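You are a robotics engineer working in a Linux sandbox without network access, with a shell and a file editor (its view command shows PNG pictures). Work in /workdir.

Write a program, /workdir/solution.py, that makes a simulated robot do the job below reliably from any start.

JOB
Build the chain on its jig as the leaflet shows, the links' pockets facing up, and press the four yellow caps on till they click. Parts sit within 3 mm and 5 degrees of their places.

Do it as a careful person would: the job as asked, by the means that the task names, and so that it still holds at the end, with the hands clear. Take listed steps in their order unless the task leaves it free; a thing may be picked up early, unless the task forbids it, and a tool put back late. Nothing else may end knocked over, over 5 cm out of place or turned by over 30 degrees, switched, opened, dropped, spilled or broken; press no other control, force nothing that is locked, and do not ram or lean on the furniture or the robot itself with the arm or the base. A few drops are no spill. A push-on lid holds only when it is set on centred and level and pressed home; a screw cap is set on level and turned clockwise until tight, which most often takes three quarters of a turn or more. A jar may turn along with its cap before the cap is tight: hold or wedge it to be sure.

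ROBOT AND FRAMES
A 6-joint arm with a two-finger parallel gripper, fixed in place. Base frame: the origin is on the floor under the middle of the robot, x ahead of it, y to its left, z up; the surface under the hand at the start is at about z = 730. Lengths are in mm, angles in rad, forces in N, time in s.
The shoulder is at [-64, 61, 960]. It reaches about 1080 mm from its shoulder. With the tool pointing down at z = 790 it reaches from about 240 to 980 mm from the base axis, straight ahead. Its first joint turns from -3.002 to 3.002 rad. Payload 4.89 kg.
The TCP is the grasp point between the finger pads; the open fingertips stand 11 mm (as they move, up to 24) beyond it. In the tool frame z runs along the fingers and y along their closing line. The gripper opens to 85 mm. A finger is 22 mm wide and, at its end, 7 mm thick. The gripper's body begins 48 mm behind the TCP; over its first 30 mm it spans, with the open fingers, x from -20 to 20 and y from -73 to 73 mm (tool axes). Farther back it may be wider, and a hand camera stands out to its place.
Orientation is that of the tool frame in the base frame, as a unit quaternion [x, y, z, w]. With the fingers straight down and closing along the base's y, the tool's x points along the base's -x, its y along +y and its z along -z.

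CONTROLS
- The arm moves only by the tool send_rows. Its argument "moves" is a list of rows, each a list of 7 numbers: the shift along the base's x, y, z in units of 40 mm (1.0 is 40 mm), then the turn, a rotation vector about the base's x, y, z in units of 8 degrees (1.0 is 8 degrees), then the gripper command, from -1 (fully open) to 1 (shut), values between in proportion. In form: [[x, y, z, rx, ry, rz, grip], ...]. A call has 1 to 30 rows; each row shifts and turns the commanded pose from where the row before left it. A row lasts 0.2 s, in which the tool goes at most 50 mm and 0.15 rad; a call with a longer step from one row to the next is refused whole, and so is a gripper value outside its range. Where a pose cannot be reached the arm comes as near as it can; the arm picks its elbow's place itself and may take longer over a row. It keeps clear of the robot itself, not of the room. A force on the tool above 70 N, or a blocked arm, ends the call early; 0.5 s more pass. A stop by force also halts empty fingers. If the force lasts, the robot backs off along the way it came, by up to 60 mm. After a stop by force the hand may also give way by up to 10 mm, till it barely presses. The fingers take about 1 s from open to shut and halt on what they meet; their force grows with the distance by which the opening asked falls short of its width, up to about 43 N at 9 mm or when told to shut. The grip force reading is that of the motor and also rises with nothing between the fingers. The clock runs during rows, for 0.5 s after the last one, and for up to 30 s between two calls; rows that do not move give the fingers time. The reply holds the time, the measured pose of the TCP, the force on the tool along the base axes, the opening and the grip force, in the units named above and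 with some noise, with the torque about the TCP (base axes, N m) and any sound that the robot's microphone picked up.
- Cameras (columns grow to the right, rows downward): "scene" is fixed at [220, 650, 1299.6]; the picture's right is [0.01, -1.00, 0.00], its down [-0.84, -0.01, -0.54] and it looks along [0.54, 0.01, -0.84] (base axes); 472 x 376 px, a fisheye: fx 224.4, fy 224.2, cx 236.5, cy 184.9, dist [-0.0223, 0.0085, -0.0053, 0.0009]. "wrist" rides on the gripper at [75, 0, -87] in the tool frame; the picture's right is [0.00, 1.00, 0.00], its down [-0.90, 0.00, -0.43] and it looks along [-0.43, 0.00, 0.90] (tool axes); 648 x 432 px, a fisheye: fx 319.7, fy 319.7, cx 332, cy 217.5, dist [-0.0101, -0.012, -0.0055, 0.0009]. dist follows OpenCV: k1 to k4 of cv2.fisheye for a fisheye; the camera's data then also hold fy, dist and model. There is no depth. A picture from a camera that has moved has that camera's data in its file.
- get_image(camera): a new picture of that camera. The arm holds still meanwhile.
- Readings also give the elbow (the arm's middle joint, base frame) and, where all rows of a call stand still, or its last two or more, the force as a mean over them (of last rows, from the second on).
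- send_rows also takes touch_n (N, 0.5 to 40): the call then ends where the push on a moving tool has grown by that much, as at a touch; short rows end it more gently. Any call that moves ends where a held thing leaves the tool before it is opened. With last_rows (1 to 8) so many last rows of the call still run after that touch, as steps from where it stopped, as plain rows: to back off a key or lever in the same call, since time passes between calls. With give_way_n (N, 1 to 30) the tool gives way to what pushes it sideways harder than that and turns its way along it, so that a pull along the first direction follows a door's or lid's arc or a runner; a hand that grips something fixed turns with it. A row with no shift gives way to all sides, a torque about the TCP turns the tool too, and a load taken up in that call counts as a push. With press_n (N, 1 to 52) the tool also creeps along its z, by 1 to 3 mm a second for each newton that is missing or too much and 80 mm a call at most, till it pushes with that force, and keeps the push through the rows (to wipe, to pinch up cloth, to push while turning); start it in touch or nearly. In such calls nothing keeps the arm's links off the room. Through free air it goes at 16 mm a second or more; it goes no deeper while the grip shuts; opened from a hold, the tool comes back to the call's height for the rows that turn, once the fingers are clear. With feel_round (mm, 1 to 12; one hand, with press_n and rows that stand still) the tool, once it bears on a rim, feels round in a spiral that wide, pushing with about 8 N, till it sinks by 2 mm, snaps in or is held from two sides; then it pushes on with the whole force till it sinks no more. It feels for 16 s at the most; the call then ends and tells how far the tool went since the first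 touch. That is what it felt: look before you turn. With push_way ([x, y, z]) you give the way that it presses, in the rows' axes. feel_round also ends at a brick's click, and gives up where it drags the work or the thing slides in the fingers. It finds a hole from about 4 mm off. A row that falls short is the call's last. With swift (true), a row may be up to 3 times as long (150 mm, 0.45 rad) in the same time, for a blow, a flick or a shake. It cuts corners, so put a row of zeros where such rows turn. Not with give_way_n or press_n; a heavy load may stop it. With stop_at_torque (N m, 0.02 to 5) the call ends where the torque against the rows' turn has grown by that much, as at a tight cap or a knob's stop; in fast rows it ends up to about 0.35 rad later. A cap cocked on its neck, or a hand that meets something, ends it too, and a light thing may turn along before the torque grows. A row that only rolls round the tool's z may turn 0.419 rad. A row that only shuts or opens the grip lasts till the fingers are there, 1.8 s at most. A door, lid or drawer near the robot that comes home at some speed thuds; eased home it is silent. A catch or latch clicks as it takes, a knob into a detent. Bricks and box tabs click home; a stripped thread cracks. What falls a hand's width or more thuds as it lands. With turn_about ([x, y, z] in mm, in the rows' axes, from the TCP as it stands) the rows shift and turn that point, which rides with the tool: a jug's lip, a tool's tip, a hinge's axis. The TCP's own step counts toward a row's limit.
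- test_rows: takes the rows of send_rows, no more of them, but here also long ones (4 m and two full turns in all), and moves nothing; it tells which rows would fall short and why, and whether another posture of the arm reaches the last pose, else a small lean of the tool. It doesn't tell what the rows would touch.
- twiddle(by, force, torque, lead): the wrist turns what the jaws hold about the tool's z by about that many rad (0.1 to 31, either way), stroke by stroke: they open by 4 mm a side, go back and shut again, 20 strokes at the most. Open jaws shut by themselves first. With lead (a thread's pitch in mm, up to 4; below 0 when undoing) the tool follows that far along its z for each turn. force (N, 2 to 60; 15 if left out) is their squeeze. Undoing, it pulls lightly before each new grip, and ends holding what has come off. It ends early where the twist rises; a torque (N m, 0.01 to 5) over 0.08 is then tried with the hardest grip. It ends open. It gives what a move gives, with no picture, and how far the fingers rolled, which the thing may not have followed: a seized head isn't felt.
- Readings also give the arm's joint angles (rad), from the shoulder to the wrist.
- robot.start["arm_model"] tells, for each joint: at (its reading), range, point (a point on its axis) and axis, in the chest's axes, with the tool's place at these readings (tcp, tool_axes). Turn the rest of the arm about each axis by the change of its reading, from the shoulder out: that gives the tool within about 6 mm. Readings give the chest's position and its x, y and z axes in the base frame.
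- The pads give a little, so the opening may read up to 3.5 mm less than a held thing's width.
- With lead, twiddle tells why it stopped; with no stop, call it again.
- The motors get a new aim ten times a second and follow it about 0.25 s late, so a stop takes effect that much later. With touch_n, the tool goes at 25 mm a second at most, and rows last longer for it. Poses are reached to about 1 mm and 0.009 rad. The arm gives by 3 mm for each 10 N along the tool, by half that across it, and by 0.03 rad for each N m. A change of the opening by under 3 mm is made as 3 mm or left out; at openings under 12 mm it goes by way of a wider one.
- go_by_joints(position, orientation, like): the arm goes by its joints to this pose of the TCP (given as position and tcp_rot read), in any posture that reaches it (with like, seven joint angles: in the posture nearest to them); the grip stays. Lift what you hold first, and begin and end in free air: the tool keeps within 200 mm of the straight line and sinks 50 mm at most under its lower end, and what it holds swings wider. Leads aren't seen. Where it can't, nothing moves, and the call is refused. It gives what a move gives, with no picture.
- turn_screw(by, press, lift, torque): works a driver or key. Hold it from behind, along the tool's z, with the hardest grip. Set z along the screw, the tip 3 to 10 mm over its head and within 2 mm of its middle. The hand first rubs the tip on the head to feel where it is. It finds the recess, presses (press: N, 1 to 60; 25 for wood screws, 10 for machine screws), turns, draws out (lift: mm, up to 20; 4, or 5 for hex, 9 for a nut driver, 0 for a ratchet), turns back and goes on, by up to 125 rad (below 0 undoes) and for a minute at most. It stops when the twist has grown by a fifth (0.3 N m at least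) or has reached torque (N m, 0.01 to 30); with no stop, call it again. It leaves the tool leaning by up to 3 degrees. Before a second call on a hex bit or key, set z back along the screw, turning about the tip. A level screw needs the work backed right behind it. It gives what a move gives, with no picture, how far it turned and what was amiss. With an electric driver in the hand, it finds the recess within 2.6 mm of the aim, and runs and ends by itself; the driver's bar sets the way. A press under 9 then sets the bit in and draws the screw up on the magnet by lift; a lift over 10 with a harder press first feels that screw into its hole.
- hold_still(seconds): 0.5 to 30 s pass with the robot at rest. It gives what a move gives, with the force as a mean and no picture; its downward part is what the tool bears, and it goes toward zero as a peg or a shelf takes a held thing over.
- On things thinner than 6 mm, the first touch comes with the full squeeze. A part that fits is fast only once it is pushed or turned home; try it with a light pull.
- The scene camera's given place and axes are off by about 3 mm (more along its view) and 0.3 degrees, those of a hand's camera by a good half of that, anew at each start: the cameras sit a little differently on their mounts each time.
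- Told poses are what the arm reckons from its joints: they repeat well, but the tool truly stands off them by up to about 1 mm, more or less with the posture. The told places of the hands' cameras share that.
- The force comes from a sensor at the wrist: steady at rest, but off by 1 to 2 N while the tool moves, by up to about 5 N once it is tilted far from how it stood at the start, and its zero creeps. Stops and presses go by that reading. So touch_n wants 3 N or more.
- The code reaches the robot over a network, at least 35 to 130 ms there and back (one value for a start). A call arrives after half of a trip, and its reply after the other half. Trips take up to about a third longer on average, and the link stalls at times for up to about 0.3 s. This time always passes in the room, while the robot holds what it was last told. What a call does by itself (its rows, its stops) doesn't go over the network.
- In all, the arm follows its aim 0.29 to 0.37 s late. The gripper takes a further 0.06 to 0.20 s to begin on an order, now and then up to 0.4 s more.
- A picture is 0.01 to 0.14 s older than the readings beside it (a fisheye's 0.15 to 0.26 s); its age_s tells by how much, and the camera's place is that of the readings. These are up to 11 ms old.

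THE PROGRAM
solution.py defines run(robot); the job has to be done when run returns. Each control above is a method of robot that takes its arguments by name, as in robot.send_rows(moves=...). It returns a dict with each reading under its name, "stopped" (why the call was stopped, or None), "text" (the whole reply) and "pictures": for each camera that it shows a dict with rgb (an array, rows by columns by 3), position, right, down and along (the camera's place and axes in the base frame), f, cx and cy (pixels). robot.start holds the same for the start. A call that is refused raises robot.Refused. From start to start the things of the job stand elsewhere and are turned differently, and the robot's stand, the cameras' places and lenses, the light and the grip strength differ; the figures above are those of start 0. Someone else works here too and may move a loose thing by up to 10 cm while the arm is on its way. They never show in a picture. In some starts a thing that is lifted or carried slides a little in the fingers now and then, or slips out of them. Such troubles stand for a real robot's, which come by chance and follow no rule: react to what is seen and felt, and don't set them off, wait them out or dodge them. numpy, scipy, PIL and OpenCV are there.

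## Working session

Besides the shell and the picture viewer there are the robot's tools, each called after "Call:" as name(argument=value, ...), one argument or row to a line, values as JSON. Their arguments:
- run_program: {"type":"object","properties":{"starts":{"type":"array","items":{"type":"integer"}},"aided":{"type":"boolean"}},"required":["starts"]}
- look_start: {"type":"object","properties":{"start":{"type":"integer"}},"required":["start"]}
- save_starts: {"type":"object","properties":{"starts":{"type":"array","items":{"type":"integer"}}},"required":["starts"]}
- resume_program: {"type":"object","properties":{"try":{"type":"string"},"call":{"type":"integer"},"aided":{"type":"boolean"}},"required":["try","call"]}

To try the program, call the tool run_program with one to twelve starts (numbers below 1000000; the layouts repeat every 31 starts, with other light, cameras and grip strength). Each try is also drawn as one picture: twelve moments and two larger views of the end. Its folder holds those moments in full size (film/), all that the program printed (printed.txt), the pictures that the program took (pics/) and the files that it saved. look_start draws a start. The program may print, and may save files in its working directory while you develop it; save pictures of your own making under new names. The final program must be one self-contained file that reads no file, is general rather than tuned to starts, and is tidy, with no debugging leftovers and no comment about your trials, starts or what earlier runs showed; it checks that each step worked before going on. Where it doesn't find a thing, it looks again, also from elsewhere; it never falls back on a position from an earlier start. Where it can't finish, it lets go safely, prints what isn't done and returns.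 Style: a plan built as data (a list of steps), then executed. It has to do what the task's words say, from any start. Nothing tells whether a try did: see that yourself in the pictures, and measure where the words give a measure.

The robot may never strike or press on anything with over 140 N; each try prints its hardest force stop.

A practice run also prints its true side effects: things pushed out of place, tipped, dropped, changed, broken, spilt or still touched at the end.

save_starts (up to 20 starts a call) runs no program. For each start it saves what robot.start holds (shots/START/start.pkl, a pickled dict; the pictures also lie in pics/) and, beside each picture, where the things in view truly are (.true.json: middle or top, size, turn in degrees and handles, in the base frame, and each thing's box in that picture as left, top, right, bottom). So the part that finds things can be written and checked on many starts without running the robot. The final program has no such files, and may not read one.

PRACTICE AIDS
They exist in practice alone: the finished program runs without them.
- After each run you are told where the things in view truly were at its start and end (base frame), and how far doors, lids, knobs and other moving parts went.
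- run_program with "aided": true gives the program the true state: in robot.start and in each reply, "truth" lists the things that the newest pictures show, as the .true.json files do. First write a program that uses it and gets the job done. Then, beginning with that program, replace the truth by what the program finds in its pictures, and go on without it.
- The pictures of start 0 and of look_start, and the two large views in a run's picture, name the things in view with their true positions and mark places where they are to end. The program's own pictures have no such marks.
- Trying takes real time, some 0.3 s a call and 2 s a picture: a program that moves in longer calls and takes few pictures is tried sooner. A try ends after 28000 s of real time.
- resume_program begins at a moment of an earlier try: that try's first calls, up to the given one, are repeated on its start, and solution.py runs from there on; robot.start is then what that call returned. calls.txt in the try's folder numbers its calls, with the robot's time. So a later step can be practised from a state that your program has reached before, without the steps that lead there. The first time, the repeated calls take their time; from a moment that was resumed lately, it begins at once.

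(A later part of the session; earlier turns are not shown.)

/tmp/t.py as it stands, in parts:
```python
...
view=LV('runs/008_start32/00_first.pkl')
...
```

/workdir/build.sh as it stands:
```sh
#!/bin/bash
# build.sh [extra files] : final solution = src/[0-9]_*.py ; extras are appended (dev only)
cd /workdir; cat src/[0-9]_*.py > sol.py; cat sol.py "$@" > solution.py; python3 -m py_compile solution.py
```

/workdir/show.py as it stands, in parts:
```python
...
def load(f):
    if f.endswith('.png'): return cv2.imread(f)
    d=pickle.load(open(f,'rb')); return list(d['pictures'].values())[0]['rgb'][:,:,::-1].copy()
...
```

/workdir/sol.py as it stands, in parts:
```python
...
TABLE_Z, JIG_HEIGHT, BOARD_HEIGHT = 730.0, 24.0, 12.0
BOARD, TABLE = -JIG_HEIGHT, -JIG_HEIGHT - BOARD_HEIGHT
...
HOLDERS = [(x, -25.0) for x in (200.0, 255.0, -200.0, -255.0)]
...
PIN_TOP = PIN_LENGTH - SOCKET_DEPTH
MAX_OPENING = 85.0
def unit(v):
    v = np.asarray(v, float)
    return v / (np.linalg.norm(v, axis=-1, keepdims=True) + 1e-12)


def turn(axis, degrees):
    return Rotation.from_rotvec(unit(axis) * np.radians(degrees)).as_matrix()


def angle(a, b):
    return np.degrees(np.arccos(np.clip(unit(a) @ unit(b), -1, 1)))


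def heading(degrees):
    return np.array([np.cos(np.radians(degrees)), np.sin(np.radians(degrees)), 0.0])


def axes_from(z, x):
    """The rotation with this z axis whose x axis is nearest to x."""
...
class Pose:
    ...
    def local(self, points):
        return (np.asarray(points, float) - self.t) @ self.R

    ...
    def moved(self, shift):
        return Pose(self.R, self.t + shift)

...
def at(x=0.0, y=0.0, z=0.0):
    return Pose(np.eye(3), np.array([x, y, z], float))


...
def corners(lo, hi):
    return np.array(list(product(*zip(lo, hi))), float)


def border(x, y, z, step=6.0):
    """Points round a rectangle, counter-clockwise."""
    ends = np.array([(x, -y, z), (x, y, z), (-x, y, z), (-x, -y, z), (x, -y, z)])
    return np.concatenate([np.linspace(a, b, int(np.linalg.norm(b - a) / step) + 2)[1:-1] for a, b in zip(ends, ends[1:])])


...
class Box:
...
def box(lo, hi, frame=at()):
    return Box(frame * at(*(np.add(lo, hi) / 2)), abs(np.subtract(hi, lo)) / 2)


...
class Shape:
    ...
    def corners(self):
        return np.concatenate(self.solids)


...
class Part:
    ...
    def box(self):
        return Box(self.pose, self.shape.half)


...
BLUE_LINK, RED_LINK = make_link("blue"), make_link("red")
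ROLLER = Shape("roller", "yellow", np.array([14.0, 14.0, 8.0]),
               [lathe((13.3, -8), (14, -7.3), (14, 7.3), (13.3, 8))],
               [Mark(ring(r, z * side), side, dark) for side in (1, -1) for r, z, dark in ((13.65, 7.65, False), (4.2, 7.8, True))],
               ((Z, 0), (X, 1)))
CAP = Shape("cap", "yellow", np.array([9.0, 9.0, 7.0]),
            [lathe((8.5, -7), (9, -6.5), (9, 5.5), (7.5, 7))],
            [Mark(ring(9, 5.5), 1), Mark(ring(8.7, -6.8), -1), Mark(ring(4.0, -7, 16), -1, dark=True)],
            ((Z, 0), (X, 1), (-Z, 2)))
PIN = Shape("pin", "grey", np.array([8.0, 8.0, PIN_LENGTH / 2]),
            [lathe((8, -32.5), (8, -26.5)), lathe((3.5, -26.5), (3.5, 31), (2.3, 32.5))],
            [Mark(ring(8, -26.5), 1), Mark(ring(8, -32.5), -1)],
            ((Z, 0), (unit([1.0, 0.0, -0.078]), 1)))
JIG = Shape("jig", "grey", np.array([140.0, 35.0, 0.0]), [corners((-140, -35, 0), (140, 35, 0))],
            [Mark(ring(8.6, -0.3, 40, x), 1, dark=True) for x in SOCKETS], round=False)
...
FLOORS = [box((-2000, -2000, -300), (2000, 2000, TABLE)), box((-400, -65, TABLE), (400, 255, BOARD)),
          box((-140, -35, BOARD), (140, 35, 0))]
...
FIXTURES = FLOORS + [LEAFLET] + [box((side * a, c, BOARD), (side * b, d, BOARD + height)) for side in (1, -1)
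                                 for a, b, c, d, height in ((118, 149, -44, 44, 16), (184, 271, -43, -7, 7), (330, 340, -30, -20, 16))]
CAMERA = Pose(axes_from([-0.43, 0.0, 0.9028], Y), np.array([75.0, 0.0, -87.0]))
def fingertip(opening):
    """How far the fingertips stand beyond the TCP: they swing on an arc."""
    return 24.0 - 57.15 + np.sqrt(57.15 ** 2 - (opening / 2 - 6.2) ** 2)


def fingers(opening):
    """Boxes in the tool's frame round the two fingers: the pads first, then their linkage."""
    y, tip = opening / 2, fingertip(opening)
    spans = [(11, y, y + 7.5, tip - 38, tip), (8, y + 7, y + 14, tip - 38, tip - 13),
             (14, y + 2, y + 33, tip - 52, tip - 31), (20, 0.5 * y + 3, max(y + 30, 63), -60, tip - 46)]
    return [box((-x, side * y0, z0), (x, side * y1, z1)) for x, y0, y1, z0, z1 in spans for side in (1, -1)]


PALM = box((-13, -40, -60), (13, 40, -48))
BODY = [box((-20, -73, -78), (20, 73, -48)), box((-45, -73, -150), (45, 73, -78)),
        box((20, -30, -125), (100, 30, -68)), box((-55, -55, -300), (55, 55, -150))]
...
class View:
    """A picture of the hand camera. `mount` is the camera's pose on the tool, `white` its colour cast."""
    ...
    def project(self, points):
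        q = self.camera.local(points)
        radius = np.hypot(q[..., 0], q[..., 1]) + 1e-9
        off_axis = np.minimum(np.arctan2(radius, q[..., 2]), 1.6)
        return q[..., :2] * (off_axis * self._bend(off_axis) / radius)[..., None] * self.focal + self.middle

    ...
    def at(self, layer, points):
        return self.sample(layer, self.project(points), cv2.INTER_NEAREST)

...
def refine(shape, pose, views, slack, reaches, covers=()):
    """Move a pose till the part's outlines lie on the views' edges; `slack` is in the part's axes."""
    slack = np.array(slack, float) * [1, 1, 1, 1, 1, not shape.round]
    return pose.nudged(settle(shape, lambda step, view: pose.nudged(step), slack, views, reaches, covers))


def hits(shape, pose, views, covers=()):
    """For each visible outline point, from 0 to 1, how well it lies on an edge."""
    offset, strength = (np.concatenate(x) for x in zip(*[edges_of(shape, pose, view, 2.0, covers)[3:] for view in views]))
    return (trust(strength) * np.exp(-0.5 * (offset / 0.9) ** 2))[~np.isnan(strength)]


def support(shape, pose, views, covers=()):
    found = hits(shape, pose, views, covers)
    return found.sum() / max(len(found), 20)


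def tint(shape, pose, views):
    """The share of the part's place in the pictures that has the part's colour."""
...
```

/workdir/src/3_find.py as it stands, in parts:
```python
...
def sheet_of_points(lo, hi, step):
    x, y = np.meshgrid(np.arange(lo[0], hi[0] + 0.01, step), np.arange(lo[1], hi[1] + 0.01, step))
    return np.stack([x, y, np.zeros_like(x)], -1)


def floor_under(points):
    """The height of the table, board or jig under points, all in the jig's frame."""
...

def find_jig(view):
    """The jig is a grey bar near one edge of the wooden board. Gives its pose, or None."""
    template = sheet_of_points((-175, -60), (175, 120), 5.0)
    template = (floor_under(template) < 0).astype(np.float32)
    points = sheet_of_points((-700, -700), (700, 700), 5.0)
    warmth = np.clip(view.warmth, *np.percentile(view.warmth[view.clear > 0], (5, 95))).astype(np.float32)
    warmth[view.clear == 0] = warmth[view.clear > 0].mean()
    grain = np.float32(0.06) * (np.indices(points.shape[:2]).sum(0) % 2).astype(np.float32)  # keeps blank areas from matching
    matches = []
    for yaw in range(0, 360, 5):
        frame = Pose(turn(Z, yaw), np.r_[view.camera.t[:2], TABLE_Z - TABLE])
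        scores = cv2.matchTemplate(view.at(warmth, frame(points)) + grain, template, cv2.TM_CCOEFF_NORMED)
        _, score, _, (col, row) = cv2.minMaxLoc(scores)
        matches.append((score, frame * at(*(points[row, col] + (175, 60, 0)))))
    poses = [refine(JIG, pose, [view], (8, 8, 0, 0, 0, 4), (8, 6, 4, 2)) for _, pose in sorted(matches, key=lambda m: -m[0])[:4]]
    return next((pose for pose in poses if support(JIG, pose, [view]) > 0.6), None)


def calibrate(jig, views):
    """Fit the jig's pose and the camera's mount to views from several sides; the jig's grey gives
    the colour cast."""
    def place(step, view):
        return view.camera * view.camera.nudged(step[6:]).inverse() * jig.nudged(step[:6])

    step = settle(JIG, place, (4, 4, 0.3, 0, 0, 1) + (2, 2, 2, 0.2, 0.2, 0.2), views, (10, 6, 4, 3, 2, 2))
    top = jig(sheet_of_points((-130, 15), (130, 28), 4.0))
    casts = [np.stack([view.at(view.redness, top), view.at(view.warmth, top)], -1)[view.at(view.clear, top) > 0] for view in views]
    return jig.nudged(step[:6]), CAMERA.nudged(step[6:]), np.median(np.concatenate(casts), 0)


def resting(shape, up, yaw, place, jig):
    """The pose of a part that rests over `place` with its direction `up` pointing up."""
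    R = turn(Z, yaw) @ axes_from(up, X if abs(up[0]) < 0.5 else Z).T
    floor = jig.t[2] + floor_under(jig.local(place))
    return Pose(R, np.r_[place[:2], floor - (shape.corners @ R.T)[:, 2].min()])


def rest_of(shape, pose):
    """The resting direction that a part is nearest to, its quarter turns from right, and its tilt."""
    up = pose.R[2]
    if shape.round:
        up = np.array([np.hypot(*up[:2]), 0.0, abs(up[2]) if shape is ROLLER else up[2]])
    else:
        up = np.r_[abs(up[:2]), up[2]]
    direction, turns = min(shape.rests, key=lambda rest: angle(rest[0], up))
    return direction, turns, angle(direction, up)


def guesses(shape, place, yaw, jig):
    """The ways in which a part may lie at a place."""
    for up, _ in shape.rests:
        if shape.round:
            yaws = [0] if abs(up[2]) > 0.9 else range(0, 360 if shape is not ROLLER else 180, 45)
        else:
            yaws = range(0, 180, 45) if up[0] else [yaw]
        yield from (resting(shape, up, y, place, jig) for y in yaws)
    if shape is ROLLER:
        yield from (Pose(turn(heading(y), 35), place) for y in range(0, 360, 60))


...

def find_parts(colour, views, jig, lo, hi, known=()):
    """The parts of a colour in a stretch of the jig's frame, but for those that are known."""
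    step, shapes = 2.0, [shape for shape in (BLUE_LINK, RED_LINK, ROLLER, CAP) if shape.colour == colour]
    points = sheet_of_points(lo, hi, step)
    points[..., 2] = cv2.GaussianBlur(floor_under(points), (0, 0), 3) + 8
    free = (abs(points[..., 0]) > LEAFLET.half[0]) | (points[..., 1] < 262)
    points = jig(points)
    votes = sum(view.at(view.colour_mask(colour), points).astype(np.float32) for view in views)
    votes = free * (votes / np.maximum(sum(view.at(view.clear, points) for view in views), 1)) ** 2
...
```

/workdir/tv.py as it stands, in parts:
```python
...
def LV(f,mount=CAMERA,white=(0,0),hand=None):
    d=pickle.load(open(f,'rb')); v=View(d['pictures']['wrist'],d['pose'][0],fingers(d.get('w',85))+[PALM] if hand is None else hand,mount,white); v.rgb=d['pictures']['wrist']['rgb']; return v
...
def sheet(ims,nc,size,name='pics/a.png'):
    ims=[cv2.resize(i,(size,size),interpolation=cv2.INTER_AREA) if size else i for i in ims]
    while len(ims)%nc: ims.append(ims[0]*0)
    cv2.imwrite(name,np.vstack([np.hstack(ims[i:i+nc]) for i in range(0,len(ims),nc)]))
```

View /workdir/pics/a.png

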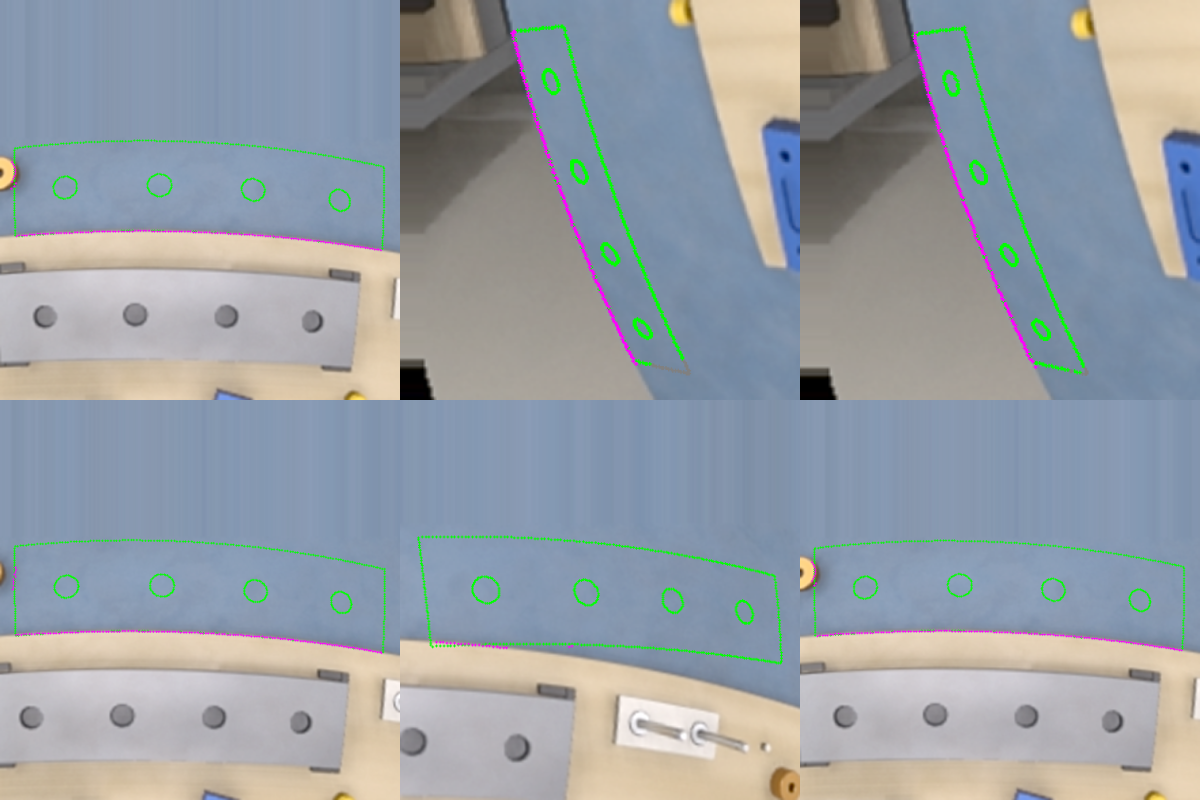

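```bash
cd /workdir && python3 - <<'E'
s=open('src/3_find.py').read()
a=s.index('def find_jig'); b=s.index('def calibrate')
s=s[:a]+'''def find_jig(view):
    """The jig is a grey bar near one edge of the wooden board. Gives its pose, or None."""
    template = (floor_under(sheet_of_points((-175, -100), (175, 100), 5.0)) == BOARD).astype(np.float32)
    points = sheet_of_points((-700, -700), (700, 700), 5.0)
    wood = np.clip(view.warmth / 0.2, 0, 1) * view.clear
    grain = (np.indices(points.shape[:2]).sum(0) % 2).astype(np.float32) / 3  # keeps blank areas from matching
    matches = []
    for yaw in range(0, 360, 5):
        frame = Pose(turn(Z, yaw), np.r_[view.camera.t[:2], TABLE_Z - TABLE])
        scores = cv2.matchTemplate(view.at(wood, frame(points)) + grain, template, cv2.TM_CCOEFF_NORMED)
        _, score, _, (col, row) = cv2.minMaxLoc(scores)
        matches.append((score, frame * at(*(points[row, col] + (175, 100, 0)))))
    for _, pose in sorted(matches, key=lambda match: -match[0])[:6]:
        pose = refine(JIG, pose, [view], (8, 8, 0, 0, 0, 4), (10, 8, 6, 4, 2))
        if view.at(view.clear, pose(JIG.corners)).all() and support(JIG, pose, [view]) > 0.6:
            return pose
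    return None


'''+s[b:]
a=s.index('def guesses'); b=s.index('def find_parts')
s=s[:a]+'''def standard(shape, pose):
    """Of the poses that look alike, the one whose z, or else x or y, points upwards."""
    if shape.round:
        return Pose(axes_from(-pose.up if shape is ROLLER and pose.up[2] < 0 else pose.up, Z if abs(pose.up[2]) < 0.99 else X), pose.t)
    return Pose(pose.R @ turn(Z, 180), pose.t) if pose.R[2, 0] + pose.R[2, 1] < 0 else pose


def merit(part, views):
    return (hits(part.shape, part.pose, views) - 0.35).sum()


def fit_part(shapes, place, yaw, views, jig):
    """The part that best explains the pictures round a place, or None. It is taken to lie flat
    unless a leaning pose fits clearly better."""
    flat, leaning = [], []
    for shape in shapes:
        for up, _ in shape.rests:
            if shape.round:
                yaws = [0] if abs(up[2]) > 0.9 else range(0, 180 if shape is ROLLER else 360, 45)
            else:
                yaws = range(0, 180, 45) if up[0] else [yaw]
            upright = abs(np.round(up))
            flat += [Part(shape, refine(shape, resting(shape, up, y, place, jig), views, np.r_[6 * (1 - upright), 15 * upright], (8, 4, 2)))
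                     for y in yaws]
        if shape is ROLLER:
            leaning += [Part(shape, Pose(turn(heading(y), 35), place)) for y in range(0, 360, 60)]
        elif not shape.round:
            leaning += [Part(shape, Pose(turn(Z, yaw) @ turn(axis, 14), place)) for axis in (X, -X, Y, -Y)]
    flat.sort(key=lambda part: -merit(part, views))
    leaning = [Part(part.shape, refine(part.shape, part.pose, views, (5, 5, 5, 10, 10, 10), (8, 5, 3, 2))) for part in leaning + flat[:2]]
    fits = [(merit(part, views) * bonus, part) for parts, bonus in ((flat, 1.15), (leaning, 1.0)) for part in parts
            if tint(part.shape, part.pose, views) > 0.4 and support(part.shape, part.pose, views) > 0.45]
    if not fits:
        return None
    part = max(fits, key=lambda fit: fit[0])[1]
    return Part(part.shape, standard(part.shape, part.pose))


'''+s[b:]
s=s.replace('''    up = pose.R[2]
    if shape.round:
        up = np.array([np.hypot(*up[:2]), 0.0, abs(up[2]) if shape is ROLLER else up[2]])
    else:
        up = np.r_[abs(up[:2]), up[2]]
''','''    up = standard(shape, pose).R[2]
''')
open('src/3_find.py','w').write(s)
E
./build.sh && cat > tmp.py <<'E'
from tv import *
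for s in range(31):
    d=pickle.load(open(f'shots/{s}/start.pkl','rb')); v=View(d['pictures']['wrist'],d['position'],fingers(85)+[PALM])
    j=find_jig(v); print(s,None if j is None else (j.t.round()[:2].tolist(),round(np.degrees(np.arctan2(*j.R[1::-1,0])))),end=' | ')
E
python3 tmp.py & python3 t_find.py; wait
```

```text
0 None | 1 ([460.0, 505.0], -45) | 2 ([531.0, 504.0], -45) | 3 None | 4 None | 5 None | 6 ([531.0, 503.0], -45) | 7 None | 8 None | 9 None | 10 None | 11 None | 12 ([426.0, 470.0], -45) | 13 ([602.0, 505.0], -45) | 14 None | 15 None | 16 ([426.0, 539.0], -45) | 17 ([391.0, 575.0], -45) | 18 None | 19 None | 20 ([387.0, 577.0], -45) | 21 None | 22 ([462.0, 504.0], -45) | 23 ([461.0, 434.0], -45) | 24 ([471.0, 493.0], -45) | 25 None | 26 None | 27 None | 28 ([463.0, 504.0], -45) | 29 ([390.0, 577.0], 135) | 30 ([460.0, 503.0], -45) | runs/008_start32 [461.16 504.56 766.  ] [462.56 505.01 765.95] -44.86 [-0.39 -0.6  -2.06] [-0.17 -0.11 -0.06] [0.02 0.02] [np.float64(0.91), np.float64(0.91), np.float64(0.89), np.float64(0.8)] 1.1 0.4
 n 11 time 13.1
    cap       [859.81 320.63 738.95] err [-0.19  1.63 -0.05] tilt 90/90 sup 0.74 tint 0.80 
runs/008_start42 [464.45 575.27 766.  ] [462.3  575.84 765.91] -44.94 [ 1.44  0.76 -4.19] [ 0.04  0.04 -0.13] [-0.02 -0.04] [np.float64(0.92), np.float64(0.87), np.float64(0.84), np.float64(0.81)] 0.8 0.4
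 n 12 time 13.7
    blue link [805.08 347.98 749.11] err [ 0.08 -0.02  0.11] tilt 13/13 sup 0.85 tint 0.99 
    cap       [886.27 379.6  736.91] err [ 0.27  0.6  -0.09] tilt 180/180 sup 0.84 tint 0.85 
    roller    [186.86 899.94 725.99] err [-21.14  22.94 -24.01] tilt 14/0 sup 0.54 tint 0.55 BAD
runs/008_start44 [604.74 502.1  766.  ] [603.46 505.26 765.97] -44.75 [-0.72  1.59 -0.83] [-0.09  0.2  -0.23] [ 0.02 -0.01] [np.float64(0.9), np.float64(0.84), np.float64(0.84), np.float64(0.88)] 0.8 0.2
 n 11 time 12.3
    blue link [942.22 259.07 745.41] err [ 1.22  1.07 -0.59] tilt 18/19 sup 0.86 tint 0.94 
runs/008_start48 [392.65 574.85 766.  ] [391.8  575.57 766.01] -44.83 [0.32 0.62 0.53] [-0.14  0.09 -0.06] [-0.02 -0.02] [np.float64(0.92), np.float64(0.93), np.float64(0.85), np.float64(0.83)] 0.7 0.2
 n 11 time 12.4
    roller    [433.2  428.1  743.62] err [ 1.2   0.1  -0.38] tilt 31/34 sup 0.75 tint 0.89 
runs/008_start49 [460.56 432.86 766.  ] [461.54 434.22 765.98] -45.0 [-0.93  1.2  -0.96] [-0.04 -0.13 -0.1 ] [0.03 0.02] [np.float64(0.91), np.float64(0.94), np.float64(0.83), np.float64(0.83)] 0.7 0.2
 n 11 time 12.8
runs/008_start61 [462.2  503.58 766.  ] [462.58 504.36 766.  ] -44.98 [-0.63 -0.72 -0.07] [-0.07  0.1   0.1 ] [ 0.01 -0.04] [np.float64(0.9), np.float64(0.89), np.float64(0.9), np.float64(0.79)] 0.7 0.2
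 n 11 time 12.2
    cap       [805.06 268.28 738.65] err [ 1.06 -0.72 -0.35] tilt 99/90 sup 0.77 tint 0.79 BAD
```

```bash
cd /workdir && python3 - <<'E'
s=open('src/3_find.py').read()
s=s.replace('''    for _, pose in sorted(matches, key=lambda match: -match[0])[:6]:
        pose = refine(JIG, pose, [view], (8, 8, 0, 0, 0, 4), (10, 8, 6, 4, 2))
        if view.at(view.clear, pose(JIG.corners)).all() and support(JIG, pose, [view]) > 0.6:
            return pose
    return None
''','''    poses = [refine(JIG, pose, [view], (8, 8, 0, 0, 0, 4), (10, 8, 6, 4, 2)) for _, pose in sorted(matches, key=lambda m: -m[0])[:6]]
    pose = max(poses, key=lambda pose: support(JIG, pose, [view]))
    if support(JIG, pose, [view]) < 0.65 or not view.at(view.clear, pose(JIG.corners)).all():
        return None
    beside = sheet_of_points((-200, 80), (200, 160), 10.0)
    return max((pose, Pose(pose.R @ turn(Z, 180), pose.t)), key=lambda pose: view.at(wood, pose(beside)).mean())
''')
s=s.replace('''            if tint(part.shape, part.pose, views) > 0.4 and support(part.shape, part.pose, views) > 0.45]''','''            if plausible(part, views, jig)]''')
s=s.replace('''def fit_part(''','''def plausible(part, views, jig):
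    points = jig.local(part.pose(0.8 * part.shape.corners))
    return ((points[:, 2] > floor_under(points) - 2).all() and support(part.shape, part.pose, views) > 0.45
            and (part.shape is PIN or tint(part.shape, part.pose, views) > 0.4))


def fit_part(''')
s+='''

def pins_in_holders(views, jig):
    poses = [resting(PIN, Z, 0, jig((x, y, 0)), jig) for x, y in HOLDERS]
    pins = [Part(PIN, refine(PIN, pose, views, (1, 1, 0, 0, 0, 0), (3, 2))) for pose in poses]
    return [pin for pin in pins if plausible(pin, views, jig)]
'''
open('src/3_find.py','w').write(s)
E
cat > src/4_arm.py <<'E'


# ---------------------------------------------------------------------------------------------
# The arm
# ---------------------------------------------------------------------------------------------

SHOULDER, WRIST_OFFSET, WRIST_LINK, HAND_LENGTH = np.array([60.0, 0.0, 960.0]), 134.0, 100.0, 242.0
REACH, ROLL_LIMIT = 810.0, 168.0
SAFE_Z = TABLE_Z - TABLE + PIN_TOP + 20


class Setback(Exception):
    """Something didn't go as planned; the step can be tried again."""


def wrist_of(position, pointing):
    """The axis of the wrist's middle joint, and the forearm's end as seen from the shoulder."""
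    wrist = position - HAND_LENGTH * pointing - SHOULDER
    across = heading(np.degrees(np.arctan2(wrist[1], wrist[0]) + np.arccos(min(WRIST_OFFSET / np.hypot(*wrist[:2]), 1))))
    axis = unit(np.cross(pointing, across))
    return axis, wrist - WRIST_LINK * axis - WRIST_OFFSET * across


def roll_of(pose):
    """The angle of the last joint."""
    axis = wrist_of(pose.t, pose.up)[0] @ pose.R
    return np.degrees(np.arctan2(axis[1], -axis[0]))


def with_roll(position, pointing, roll):
    return Pose(axes_from(pointing, -wrist_of(position, pointing)[0]) @ turn(Z, roll), position)


def reachable(pose):
    forearm = wrist_of(pose.t, pose.up)[1]
    return (230 < np.linalg.norm(forearm) < REACH and SHOULDER[2] + forearm[2] > SAFE_Z + 15
            and abs(roll_of(pose)) < ROLL_LIMIT)


def drawn_in(pose):
    """The pose, shifted towards the robot if it is out of reach."""
    forearm = wrist_of(pose.t, pose.up)[1]
    return pose.moved(-unit(forearm * [1, 1, 0]) * max(0.0, 1.05 * (np.linalg.norm(forearm) - REACH)))


def sweep(a, b):
    """Poses from a to b, along which the last joint stays in its range."""
    rolls = roll_of(a), roll_of(b)
    count = 1 + int(max(np.linalg.norm(b.t - a.t) / 38, (angle(a.up, b.up) + np.degrees(np.linalg.norm(spin(a.R, b.R)))) / 14,
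                        abs(rolls[1] - rolls[0]) / 7))
    return [with_roll(a.t + (b.t - a.t) * s, unit(a.up + (b.up - a.up) * s), np.interp(s, (0, 1), rolls))
            for s in np.linspace(0, 1, count + 1)[1:]]


def spin(R_from, R_to):
    return Rotation.from_matrix(R_to @ R_from.T).as_rotvec()


def backed(pose, distance):
    return pose.moved(-distance * pose.up)


def box_corners(boxes):
    return np.concatenate([piece.pose(corners(-piece.half, piece.half)) for piece in boxes])


def gaps(R, places, boxes, obstacles):
    """For boxes that lie along the axes R, put at each place: at least how far they stay from the obstacles."""
    middles = np.atleast_2d(places)[:, None] + np.array([piece.pose.t for piece in boxes]) @ R.T
    halves = np.array([piece.half for piece in boxes])
    axes, sizes = np.array([thing.pose.R for thing in obstacles]), np.array([thing.half for thing in obstacles])
    apart = middles[:, :, None] - np.array([thing.pose.t for thing in obstacles])
    slant = abs(axes.transpose(0, 2, 1) @ R)
    theirs = abs(np.einsum("nija,jak->nijk", apart, axes)) - sizes - np.einsum("jkl,il->ijk", slant, halves)
    ours = abs(apart @ R) - halves[:, None] - np.einsum("jkl,jk->jl", slant, sizes)
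    return np.maximum(theirs.max(-1), ours.max(-1)).min((1, 2))


class Arm:
    """Moves the tool and takes pictures. `held` is the part in the fingers, in the tool's frame."""

    def __init__(self, robot):
        self.robot, self.held, self.command = robot, None, -1.0
        self.mount, self.white = CAMERA, (0.0, 0.0)
        self._read(robot.start)

    def _read(self, reply):
        self.pose = Pose(Rotation.from_quat(reply["tcp_rot"]).as_matrix(), np.array(reply["position"], float))
        self.opening = float(np.clip(reply["grip_width"], 0, MAX_OPENING))
        self.reply = reply

    def rows(self, shift=(0, 0, 0), rotation=(0, 0, 0)):
        count = 1 + int(max(np.linalg.norm(shift) / 45, np.linalg.norm(rotation) / 0.14))
        return [[*(np.divide(shift, 40 * count).tolist()), *((np.degrees(rotation) / (8 * count)).tolist()), self.command]] * count

    def send(self, rows, **options):
        """Run rows; gives whether something stopped them."""
        for first in range(0, len(rows), 30):
            self._read(self.robot.send_rows(moves=rows[first:first + 30], **options))
            if self.reply["stopped"]:
                break
        if self.held and self.opening < 0.5 * self.held.shape.half[1:].min():
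            name, self.held = self.held.shape.name, None
            raise Setback(f"the {name} slipped out of the fingers")
        return bool(self.reply["stopped"])

    def follow(self, poses):
        """Pass through poses in free air."""
        rows = [row for a, b in zip([self.pose] + poses, poses) for row in self.rows(b.t - a.t, spin(a.R, b.R))]
        if self.send(rows + self.rows()):
            raise Setback(f"the arm was stopped: {self.reply['stopped']}")

    def align(self, goal):
        """Take out what the last move missed; the arm moves in steps of 1 mm and half a degree."""
        for _ in range(4):
            rotation = np.radians(np.round(np.degrees(spin(self.pose.R, goal.R)) * 1.6) / 2)
            work = self.held.pose.t if self.held else np.zeros(3)
            shift = np.round(0.9 * (goal(work) - self.pose(work) - np.cross(rotation, self.pose.R @ work)))
            if not shift.any() and not rotation.any():
                break
            self.send(self.rows(shift, rotation) + self.rows())

    def advance(self, shift, force):
        """Move straight till the push has grown by a force; gives whether it did."""
        return self.send(self.rows(shift), touch_n=force)

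    def grip(self, opening):
        self.command = float(np.clip(1 - 2 * opening / MAX_OPENING, -1, 1))
        self.send(self.rows() * 2)

    def raised(self, pose):
        """The pose, lifted till the hand and its load clear everything on the board."""
        points = box_corners(fingers(self.opening) + BODY + ([self.held.box] if self.held else []))
        return drawn_in(pose.moved(Z * max(0.0, SAFE_Z - pose(points)[:, 2].min())))

    def look(self):
        picture = self.robot.get_image(camera="wrist")["pictures"]["wrist"]
        return View(picture, self.pose.t, [PALM] + ([] if self.held else fingers(self.opening)), self.mount, self.white)
E
cat > src/5_plan.py <<'E'


# ---------------------------------------------------------------------------------------------
# Choosing grasps
# ---------------------------------------------------------------------------------------------

STANDOFF, LEAST_GAP, MOST_PITCH, MOST_FALL = 35.0, 1.2, 62.0, 3.0


@dataclass
class Grasp:
    """`held` is the part in the tool's frame. `rest` is the tool's pose for putting the part down
    in a handier way, or None if it can go straight onto the jig."""
    tool: Pose
    held: Part
    width: float
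    opening: float
    rest: Pose = None


def closing_frames(part):
    """The part's pose, turned in ways that look alike, each with a closing direction and the width along it."""
    shape, pose = part.shape, part.pose
    if shape.round:
        width = 2 * np.hypot(*shape.solids[-1][:, :2].T).max()
        ways = [(Pose(pose.R @ turn(Z, a), pose.t), Y, width) for a in range(0, 360, 15)]
    else:
        ways = [(pose, side * axis, 2 * shape.half @ axis) for axis in (Y, Z) for side in (1, -1)]
    level = 0.4 if abs(pose.up[2]) > 0.7 else 0.2
    return [(pose, pose.R @ axis, width) for pose, axis, width in ways if abs((pose.R @ axis)[2]) < level]


def tool_turns(pose, closing, square_only):
    """Tool axes for a closing direction: square to the part first, then pitched, then also rolled."""
    pointings = [-pose.up] if pose.up[2] > 0.6 else []
    if not square_only:
        down = unit(closing * closing[2] - Z)
        pointings += [turn(closing, pitch) @ down for pitch in np.arange(-60, 61, 7.5)]
    return [axes_from(z, np.cross(closing, z)) for z in pointings]


def grip_places(shape, pose, R, width):
    """Where the TCP may be for tool axes R, with a cost for each place: the pads should cover a
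    good length of the part's middle line, near its middle."""
    line, length = (pose.up, shape.half[2] - 1) if shape.round else (pose.R[:, 0], shape.half[0])
    slides = {PIN: (10,), ROLLER: (0,), CAP: (0,)}.get(shape, (0, -16, 16, -32, 32))
    slide, aside, short = np.array(list(product(slides, (0, -4, 4, -8, 8), (2, 3.5, 5, 7, 9))), float).T
    tips = pose.t + slide[:, None] * line + np.c_[aside, 0 * aside, min(shape.half[2], 8) - short] @ R.T
    spine = (pose.t + np.arange(-length, length + 0.1)[:, None] * line - tips[:, None]) @ R
    covered = ((abs(spine[..., 0]) < 10.5) & (spine[..., 2] < -0.5) & (spine[..., 2] > -36)).sum(1)
    cost = 12 / np.maximum(covered, 1) + 0.1 * short + 0.04 * abs(aside) + 0.03 * abs(slide)
    centred = (abs(aside) <= 4) & (short <= 5) & ((slide == 0) | (shape is PIN))
    good = covered >= 5
    return (tips - fingertip(width) * R[:, 2])[good], cost[good], centred[good]


def ways_down(shape, R_held, t_held, width):
    """Level attitudes of the tool in which a held part would rest, each with its cost and its height
    over the floor. t_held may list several places of the part in the hand."""
    hand = box_corners(fingers(width) + BODY)
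    for up in (X, -X, Y, -Y, Z, -Z):
        R = axes_from(R_held @ up, X).T
        _, turns, tilt = rest_of(shape, Pose(R @ R_held, np.zeros(3)))
        pitch = angle(R[:, 2], -Z)
        if tilt < 10 and pitch < MOST_PITCH:
            height = -(t_held @ R[2] + (shape.corners @ (R @ R_held)[2]).min())
            fall = np.maximum(0.0, LEAST_GAP - (hand @ R[2]).min() - height)
            yield R, np.where(fall < MOST_FALL, 10 * turns + (pitch / 45) ** 2 + 0.3 * fall, np.inf), height + fall


def way_is_clear(tool, hand, obstacles):
    return (all(reachable(backed(tool, d)) for d in (0, STANDOFF))
            and gaps(tool.R, [backed(tool, d).t for d in np.linspace(0, STANDOFF, 4)], hand, obstacles).min() > LEAST_GAP - 0.1)


def free_place(held, width, R, height, jig, floors, things):
    """The tool's pose for putting a held part down where the board has most room, or None."""
    spots = jig(sheet_of_points((-320, 80), (320, 200), 20.0).reshape(-1, 3) + Z * BOARD)
    room = gaps(np.eye(3), spots + 8 * Z, [box((0, 0, 0), (0, 0, 0))], things)
    room = np.minimum(room, 80) - 0.1 * np.maximum(0, np.linalg.norm(spots - SHOULDER * [1, 1, 0] - spots * Z, axis=1) - 720)
    hand, options = fingers(width) + fingers(width + 14) + BODY, []
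    for spot, yaw in product(spots[np.argsort(-room)[:12]], range(0, 360, 20)):
        tool = Pose(turn(Z, yaw) @ R, spot + Z * height - (turn(Z, yaw) @ R @ held.pose.t) * [1, 1, 0])
        if way_is_clear(tool, hand, floors + things):
            part = tool * held.pose
            gap = min(gaps(tool.R, tool.t, hand, things)[0], gaps(part.R, part.t, [Box(at(), held.shape.half)], things)[0])
            options.append((min(gap, 25) - abs(roll_of(tool)) / 90, gap, tool))
    _, gap, tool = max(options, key=lambda option: option[0], default=(0, 0, None))
    return tool if gap > 4 else None


def plan_grasp(part, jig, floors, things):
    """A grasp square to the part if there is one; else the one that lets it be put down best."""
    shape = part.shape
    near = [thing for thing in things if np.linalg.norm(thing.pose.t - part.pose.t) < 320 + thing.half.max()]
    for square_only in (True, False):
        options = []
        for (pose, closing, width), extra in product(closing_frames(part), (14, 7)):
            hand = fingers(width) + fingers(width + extra) + BODY
            for R in tool_turns(pose, closing, square_only):
                places, cost, centred = grip_places(shape, pose, R, width)
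                fine = (gaps(R, places, hand, floors) > LEAST_GAP) & (gaps(R, places, BODY, [part.box]) > 3)
                fine &= (centred if square_only else True) & np.array([reachable(backed(Pose(R, t), STANDOFF)) for t in places])
                if not fine.any():
                    continue
                places, cost = places[fine], cost[fine]
                gap = gaps(R, places, hand, near)
                cost = np.where(gap > 2, cost + 4 / np.clip(gap, 2, 12), np.inf) + (extra < 10) * 0.5
                cost += (angle(R[:, 2], -Z) / 45) ** 2 + abs(roll_of(Pose(R, places[0]))) / 400
                R_held, t_held = R.T @ pose.R, (pose.t - places) @ R
                for R_down, more, height in [(None, 0.0, cost)] if square_only else ways_down(shape, R_held, t_held, width):
                    i = np.argmin(cost + more)
                    grasp = Grasp(Pose(R, places[i]), Part(shape, Pose(R_held, t_held[i])), width, width + extra)
                    options.append(((cost + more)[i], grasp, hand, R_down, height[i]))
        for cost, grasp, hand, R_down, height in sorted(options, key=lambda option: option[0]):
            if np.isfinite(cost) and way_is_clear(grasp.tool, hand, floors + near):
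                grasp.rest = None if square_only else free_place(grasp.held, grasp.width, R_down, height, jig, floors, things)
                if square_only or grasp.rest:
                    return grasp
    return None
E
./build.sh; cat > t_plan.py <<'E'
from tv import *
import time,sys
np.set_printoptions(precision=1,suppress=True,linewidth=200)
SH={'blue link':BLUE_LINK,'red link':RED_LINK,'bronze roller':ROLLER,'pin cap':CAP,'chain pin':PIN}
def world(jig,parts):
    W=lambda b:Box(jig*b.pose,b.half)
    return [W(b) for b in FLOORS],[W(b) for b in FIXTURES[2:]]
def desc(g):
    if g is None: return 'NONE'
    s=f"pitch {angle(g.tool.up,-Z):.0f} held {g.held.pose.t} open {g.opening:.0f} roll {roll_of(g.tool):.0f}"
    if g.rest: s+=f" -> rest {(g.rest*g.held.pose).t} pitch {angle(g.rest.up,-Z):.0f} turns {rest_of(g.held.shape,g.rest*g.held.pose)[1]}"
    return s
if __name__=='__main__':
  for d in sorted(glob.glob('runs/008*')):
    jig,mount,white=pickle.load(open(d+'/cal.pk','rb'))
    vs=[LV(f,mount,white) for f in sorted(glob.glob(d+'/*survey.pkl'))]
    try: P=[Part(SH[n],p) for n,p in pickle.load(open(d+'/parts.pk','rb'))]
    except Exception:
        P=[p for c in ('blue','red','yellow') for p in find_parts(c,vs,jig,(-520,-260),(520,360))]+pins_in_holders(vs,jig)
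        pickle.dump([([k for k in SH if SH[k] is p.shape][0],p.pose) for p in P],open(d+'/parts.pk','wb'))
    print(d,len(P),[round(support(PIN,p.pose,vs),2) for p in P if p.shape is PIN])
    fl,fx=world(jig,P)
    for p in P:
        q=p
        for k in range(4):
            t0=time.time(); g=plan_grasp(q,jig,fl,fx+[o.box for o in P if o is not p])
            if k or g is None or g.rest or g.opening-g.width<10 or angle(g.tool.up,-Z)>1 or abs(g.held.pose.t[0])>1: print('  '*(k+1),q.shape.name,q.pose.t,'tilt %.0f'%angle(q.pose.up,Z),desc(g),'%.1fs'%(time.time()-t0))
            if g is None or not g.rest: break
            pp=g.rest*g.held.pose; up=rest_of(q.shape,pp)[0]; pp=standard(q.shape,pp)
            q=Part(q.shape,Pose(pp.R,resting(q.shape,up,0,pp.t,jig).t))
E
python3 t_plan.py
```

```text
runs/008_start32 15 [np.float64(0.75), np.float64(0.69), np.float64(0.75), np.float64(0.83)]
   cap [859.8 320.6 739. ] tilt 90 pitch 0 held [ 4.   0.  18.9] open 32 roll 52 -> rest [547.2 590.1 751. ] pitch 0 turns 1 0.8s
     cap [547.2 590.1 751. ] tilt 90 pitch 30 held [-4.   0.  23.9] open 32 roll 0 -> rest [632.3 505.4 749.2] pitch 60 turns 0 0.5s
       cap [632.3 505.4 749. ] tilt 0 pitch 0 held [ 0.   0.  18.9] open 32 roll 1 0.3s
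runs/008_start42 16 [np.float64(0.73), np.float64(0.72), np.float64(0.73), np.float64(0.74)]
   blue link [519.9 801.8 749.9] tilt 0 NONE 0.8s
   blue link [805.1 348.  749.1] tilt 13 pitch 13 held [ 4.   0.  20.2] open 46 roll 34 0.1s
   red link [391.6 902.8 749.9] tilt 0 pitch 30 held [ 8.   0.  17.2] open 46 roll -80 -> rest [688.6 547.8 749.9] pitch 30 turns 0 1.2s
     red link [688.6 547.8 749.9] tilt 0 pitch 0 held [ 0.   0.  17.2] open 46 roll -68 0.1s
   roller [207.2 876.3 749.9] tilt 0 pitch 0 held [-4.   0.  17.5] open 42 roll -48 0.2s
   cap [886.3 379.6 736.9] tilt 180 pitch 30 held [ 0.  -0.  23.9] open 32 roll -46 -> rest [632.  576.  752.6] pitch 60 turns 1 3.1s
     cap [632.  576.  750.9] tilt 90 pitch 45 held [-0.  -0.  23.9] open 32 roll -91 -> rest [702.8 505.4 750.9] pitch 45 turns 0 0.5s
       cap [702.8 505.4 748.9] tilt 0 pitch 0 held [-0.  -0.  18.9] open 32 roll -1 0.2s
   cap [192.5 897.4 736.3] tilt 90 pitch 0 held [ 4.   0.  18.9] open 32 roll -54 -> rest [632.  576.  750.9] pitch 0 turns 1 0.5s
     cap [632.  576.  750.9] tilt 90 pitch 30 held [-4.   0.  23.9] open 32 roll -4 -> rest [674.4 561.9 749.2] pitch 60 turns 0 0.3s
       cap [674.4 561.9 748.9] tilt 0 pitch 0 held [-0.  -0.  18.9] open 32 roll 3 0.2s
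runs/008_start44 15 [np.float64(0.71), np.float64(0.67), np.float64(0.74), np.float64(0.71)]
   blue link [942.2 259.1 745.4] tilt 18 pitch 19 held [-0.  -0.  18.7] open 46 roll -29 -> rest [815.7 492.1 750. ] pitch 12 turns 0 1.2s
     blue link [815.7 492.1 750. ] tilt 0 pitch 0 held [-0.  -0.  17.2] open 46 roll 5 0.1s
   blue link [790.5 381.1 750. ] tilt 0 pitch 0 held [ 4.  -0.  17.2] open 46 roll 15 0.1s
   red link [485.  884.7 750. ] tilt 0 pitch 23 held [ 8.  -0.  17.2] open 46 roll 22 -> rest [829.7 506.3 750. ] pitch 23 turns 0 1.2s
     red link [829.7 506.3 750. ] tilt 0 pitch 8 held [ 0.   0.  18.7] open 46 roll 5 -> rest [815.7 492.1 750. ] pitch 8 turns 0 1.3s
       red link [815.7 492.1 750. ] tilt 0 pitch 0 held [-0.  -0.  17.2] open 46 roll 5 0.1s
   cap [941.7 380.9 749. ] tilt 0 pitch 15 held [ 8.  -0.  18.9] open 32 roll 0 -> rest [801.6 477.9 749. ] pitch 15 turns 0 2.8s
     cap [801.6 477.9 749. ] tilt 0 pitch 0 held [ 0.   0.  18.9] open 32 roll -6 0.2s
   cap [731.8 624.3 749. ] tilt 0 pitch 0 held [-4.   0.  18.9] open 32 roll 5 0.1s
runs/008_start48 15 [np.float64(0.75), np.float64(0.63), np.float64(0.73), np.float64(0.75)]
   red link [223.4 923.1 750. ] tilt 0 pitch 23 held [ 8.  -0.  17.2] open 46 roll 68 -> rest [419.7 717.1 750. ] pitch 23 turns 0 1.3s
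     red link [419.7 717.1 750. ] tilt 0 pitch 0 held [-0.   0.  17.2] open 46 roll -6 0.1s
   roller [433.2 428.1 743.6] tilt 31 pitch 8 held [-8.  -0.  17.5] open 42 roll -6 -> rest [589.9 547.9 750. ] pitch 24 turns 0 2.8s
     roller [589.9 547.9 750. ] tilt 0 pitch 0 held [ 0.   0.  17.5] open 42 roll 6 0.2s
   cap [809.5 412.1 737. ] tilt 0 pitch 0 held [ 4.   0.  18.9] open 32 roll 65 0.2s
runs/008_start49 15 [np.float64(0.71), np.float64(0.61), np.float64(0.65), np.float64(0.62)]
   blue link [360.7 599.5 751.7] tilt 5 pitch 5 held [ 0.  -0.  18.7] open 46 roll 5 0.1s
runs/008_start61 15 [np.float64(0.78), np.float64(0.74), np.float64(0.79), np.float64(0.82)]
   cap [805.1 268.3 738.6] tilt 99 pitch 0 held [ 4.   0.  18.9] open 32 roll 55 -> rest [335.2 744.7 751. ] pitch 9 turns 1 0.6s
     cap [335.2 744.7 751. ] tilt 90 pitch 0 held [ 0.   0.  18.9] open 32 roll 0 -> rest [335.2 744.7 751. ] pitch 0 turns 1 0.5s
       cap [335.2 744.7 751. ] tilt 90 pitch 0 held [ 0.   0.  18.9] open 32 roll 0 -> rest [335.2 744.7 751. ] pitch 0 turns 1 0.5s
         cap [335.2 744.7 751. ] tilt 90 pitch 0 held [ 0.   0.  18.9] open 32 roll 0 -> rest [335.2 744.7 751. ] pitch 0 turns 1 0.5s
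```

```bash
cd /workdir && cat > tmp.py <<'E'
from t_plan import *
import sol
def load(n):
    d=f'runs/008_start{n}'; jig,mount,white=pickle.load(open(d+'/cal.pk','rb'))
    P=[Part(SH[n],p) for n,p in pickle.load(open(d+'/parts.pk','rb'))]; return (jig,P)+world(jig,P)
def dbg(n,xy,q=None):
    jig,P,fl,fx=load(n); p=min(P,key=lambda p:np.linalg.norm(p.pose.t[:2]-xy)); th=fx+[o.box for o in P if o is not p]; p=q or p
    print(n,p.pose.t,jig.local(p.pose.t))
    for pose,closing,width in closing_frames(p):
        for R in tool_turns(pose,closing,False)[:12:3]:
            pl,c,ce=grip_places(p.shape,pose,R,width); hand=fingers(width)+fingers(width+14)+BODY
            print(closing,round(angle(R[:,2],-Z)),'floor',gaps(R,pl,hand,fl).max().round(1),'things',gaps(R,pl,hand,th).max().round(1),'self',gaps(R,pl,BODY,[p.box]).max().round(1),sum(reachable(backed(Pose(R,t),35)) for t in pl),[ (i,gaps(R,pl,hand,[t]).max().round(1)) for i,t in enumerate(th) if gaps(R,pl,hand,[t]).max()<2])
dbg(42,(520,802))
jig,P,fl,fx=load(48); p=[p for p in P if p.shape is ROLLER and p.pose.up[2]<.9][0]; print(jig.local(p.pose.t),jig.R.T@p.pose.up)
for pose,closing,width in closing_frames(p):
    R=tool_turns(pose,closing,True)[0];pl,c,ce=grip_places(p.shape,pose,R,width); hand=fingers(width)+fingers(width+14)+BODY
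    print(closing,gaps(R,pl,hand,fl)[ce],roll_of(Pose(R,pl[0])))
# leaflet check
ims=[]
for n in (32,42,44,49):
    jig,mount,white=pickle.load(open(f'runs/008_start{n}/cal.pk','rb'))
    for f in ('01_survey','03_survey'):
        v=LV(f'runs/008_start{n}/{f}.pkl',mount,white); im=v.rgb[:,:,::-1].copy()
        for b in FIXTURES[1:]:
            h=b.half; pts=np.concatenate([border(h[0],h[1],s*h[2],4) for s in (1,-1)]+[np.linspace(c,c*[1,1,-1],30) for c in corners(-h,h)])
            for q in v.project(jig(b.pose(pts))): cv2.circle(im,tuple(np.round(q).astype(int).tolist()),0,(255,0,255),-1)
        ims.append(im)
sheet(ims[:6],2,0)
E
python3 tmp.py
```

```text
42 [519.9 801.8 749.9] [-118.8  200.6  -16. ]
[0.4 0.9 0. ] 0 floor 7.0 things 33.0 self 62.2 0 []
[0.4 0.9 0. ] 45 floor 3.8 things 0.8 self 53.8 0 [(11, np.float64(0.8))]
[0.4 0.9 0. ] 23 floor 4.7 things 38.9 self 57.9 0 []
[0.4 0.9 0. ] 0 floor 7.0 things 33.0 self 62.2 0 []
[-0.4 -0.9 -0. ] 0 floor 7.0 things 33.0 self 62.2 0 []
[-0.4 -0.9 -0. ] 45 floor 3.8 things -0.6 self 53.8 0 [(1, np.float64(-0.6))]
[-0.4 -0.9 -0. ] 23 floor 4.7 things 20.4 self 57.9 0 []
[-0.4 -0.9 -0. ] 0 floor 7.0 things 33.0 self 62.2 0 []
[133.3 -75.4 -22.4] [-0.  -0.5  0.9]
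[-0.6  0.8 -0. ] [-3.9 -3.1 -2.3 -7.2 -5.9 -4.6 -0.5  0.3  1.1] -5.834560297892849
[-0.8  0.6 -0.1] [-5.  -4.2 -3.4 -5.1 -3.9 -2.6 -2.  -1.1 -0.3] -20.83456029787893
[-0.9  0.4 -0.3] [-4.8 -3.5 -2.3 -3.  -1.7 -0.5 -5.8 -5.  -4.1] -35.83456029786626
[-0.9  0.1 -0.4] [-4.9 -3.6 -2.3 -3.4 -2.1 -0.8 -6.3 -5.1 -3.8] -50.83456029785424
[-0.  -0.9 -0.4] [-4.9 -3.6 -2.3 -6.3 -5.1 -3.8 -3.4 -2.1 -0.8] -140.83456029776306
[ 0.2 -0.9 -0.3] [-4.8 -3.5 -2.3 -6.6 -5.4 -4.1 -3.  -1.7 -0.5] -155.8345602977452
[ 0.5 -0.9 -0.1] [-7.2 -5.9 -4.6 -6.1 -5.4 -4.5 -5.1 -3.9 -2.6] -170.8345602977283
[ 0.6 -0.8 -0. ] [-3.9 -3.1 -2.3 -0.5  0.3  1.1 -7.2 -5.9 -4.6] 174.16543970228716
[ 0.8 -0.6  0.1] [-5.  -4.2 -3.4 -2.  -1.1 -0.3 -5.1 -3.9 -2.6] 159.1654397023011
[ 0.9 -0.4  0.3] [-4.8 -3.5 -2.3 -5.8 -5.  -4.1 -3.  -1.7 -0.5] 144.16543970231373
[ 0.9 -0.1  0.4] [-4.9 -3.6 -2.3 -6.3 -5.1 -3.8 -3.4 -2.1 -0.8] 129.16543970232578
[0.  0.9 0.4] [-4.9 -3.6 -2.3 -3.4 -2.1 -0.8 -6.3 -5.1 -3.8] 39.16543970241702
[-0.2  0.9  0.3] [-4.8 -3.5 -2.3 -3.  -1.7 -0.5 -6.6 -5.4 -4.1] 24.165439702434806
[-0.5  0.9  0.1] [-7.2 -5.9 -4.6 -5.1 -3.9 -2.6 -6.1 -5.4 -4.5] 9.165439702451689
```

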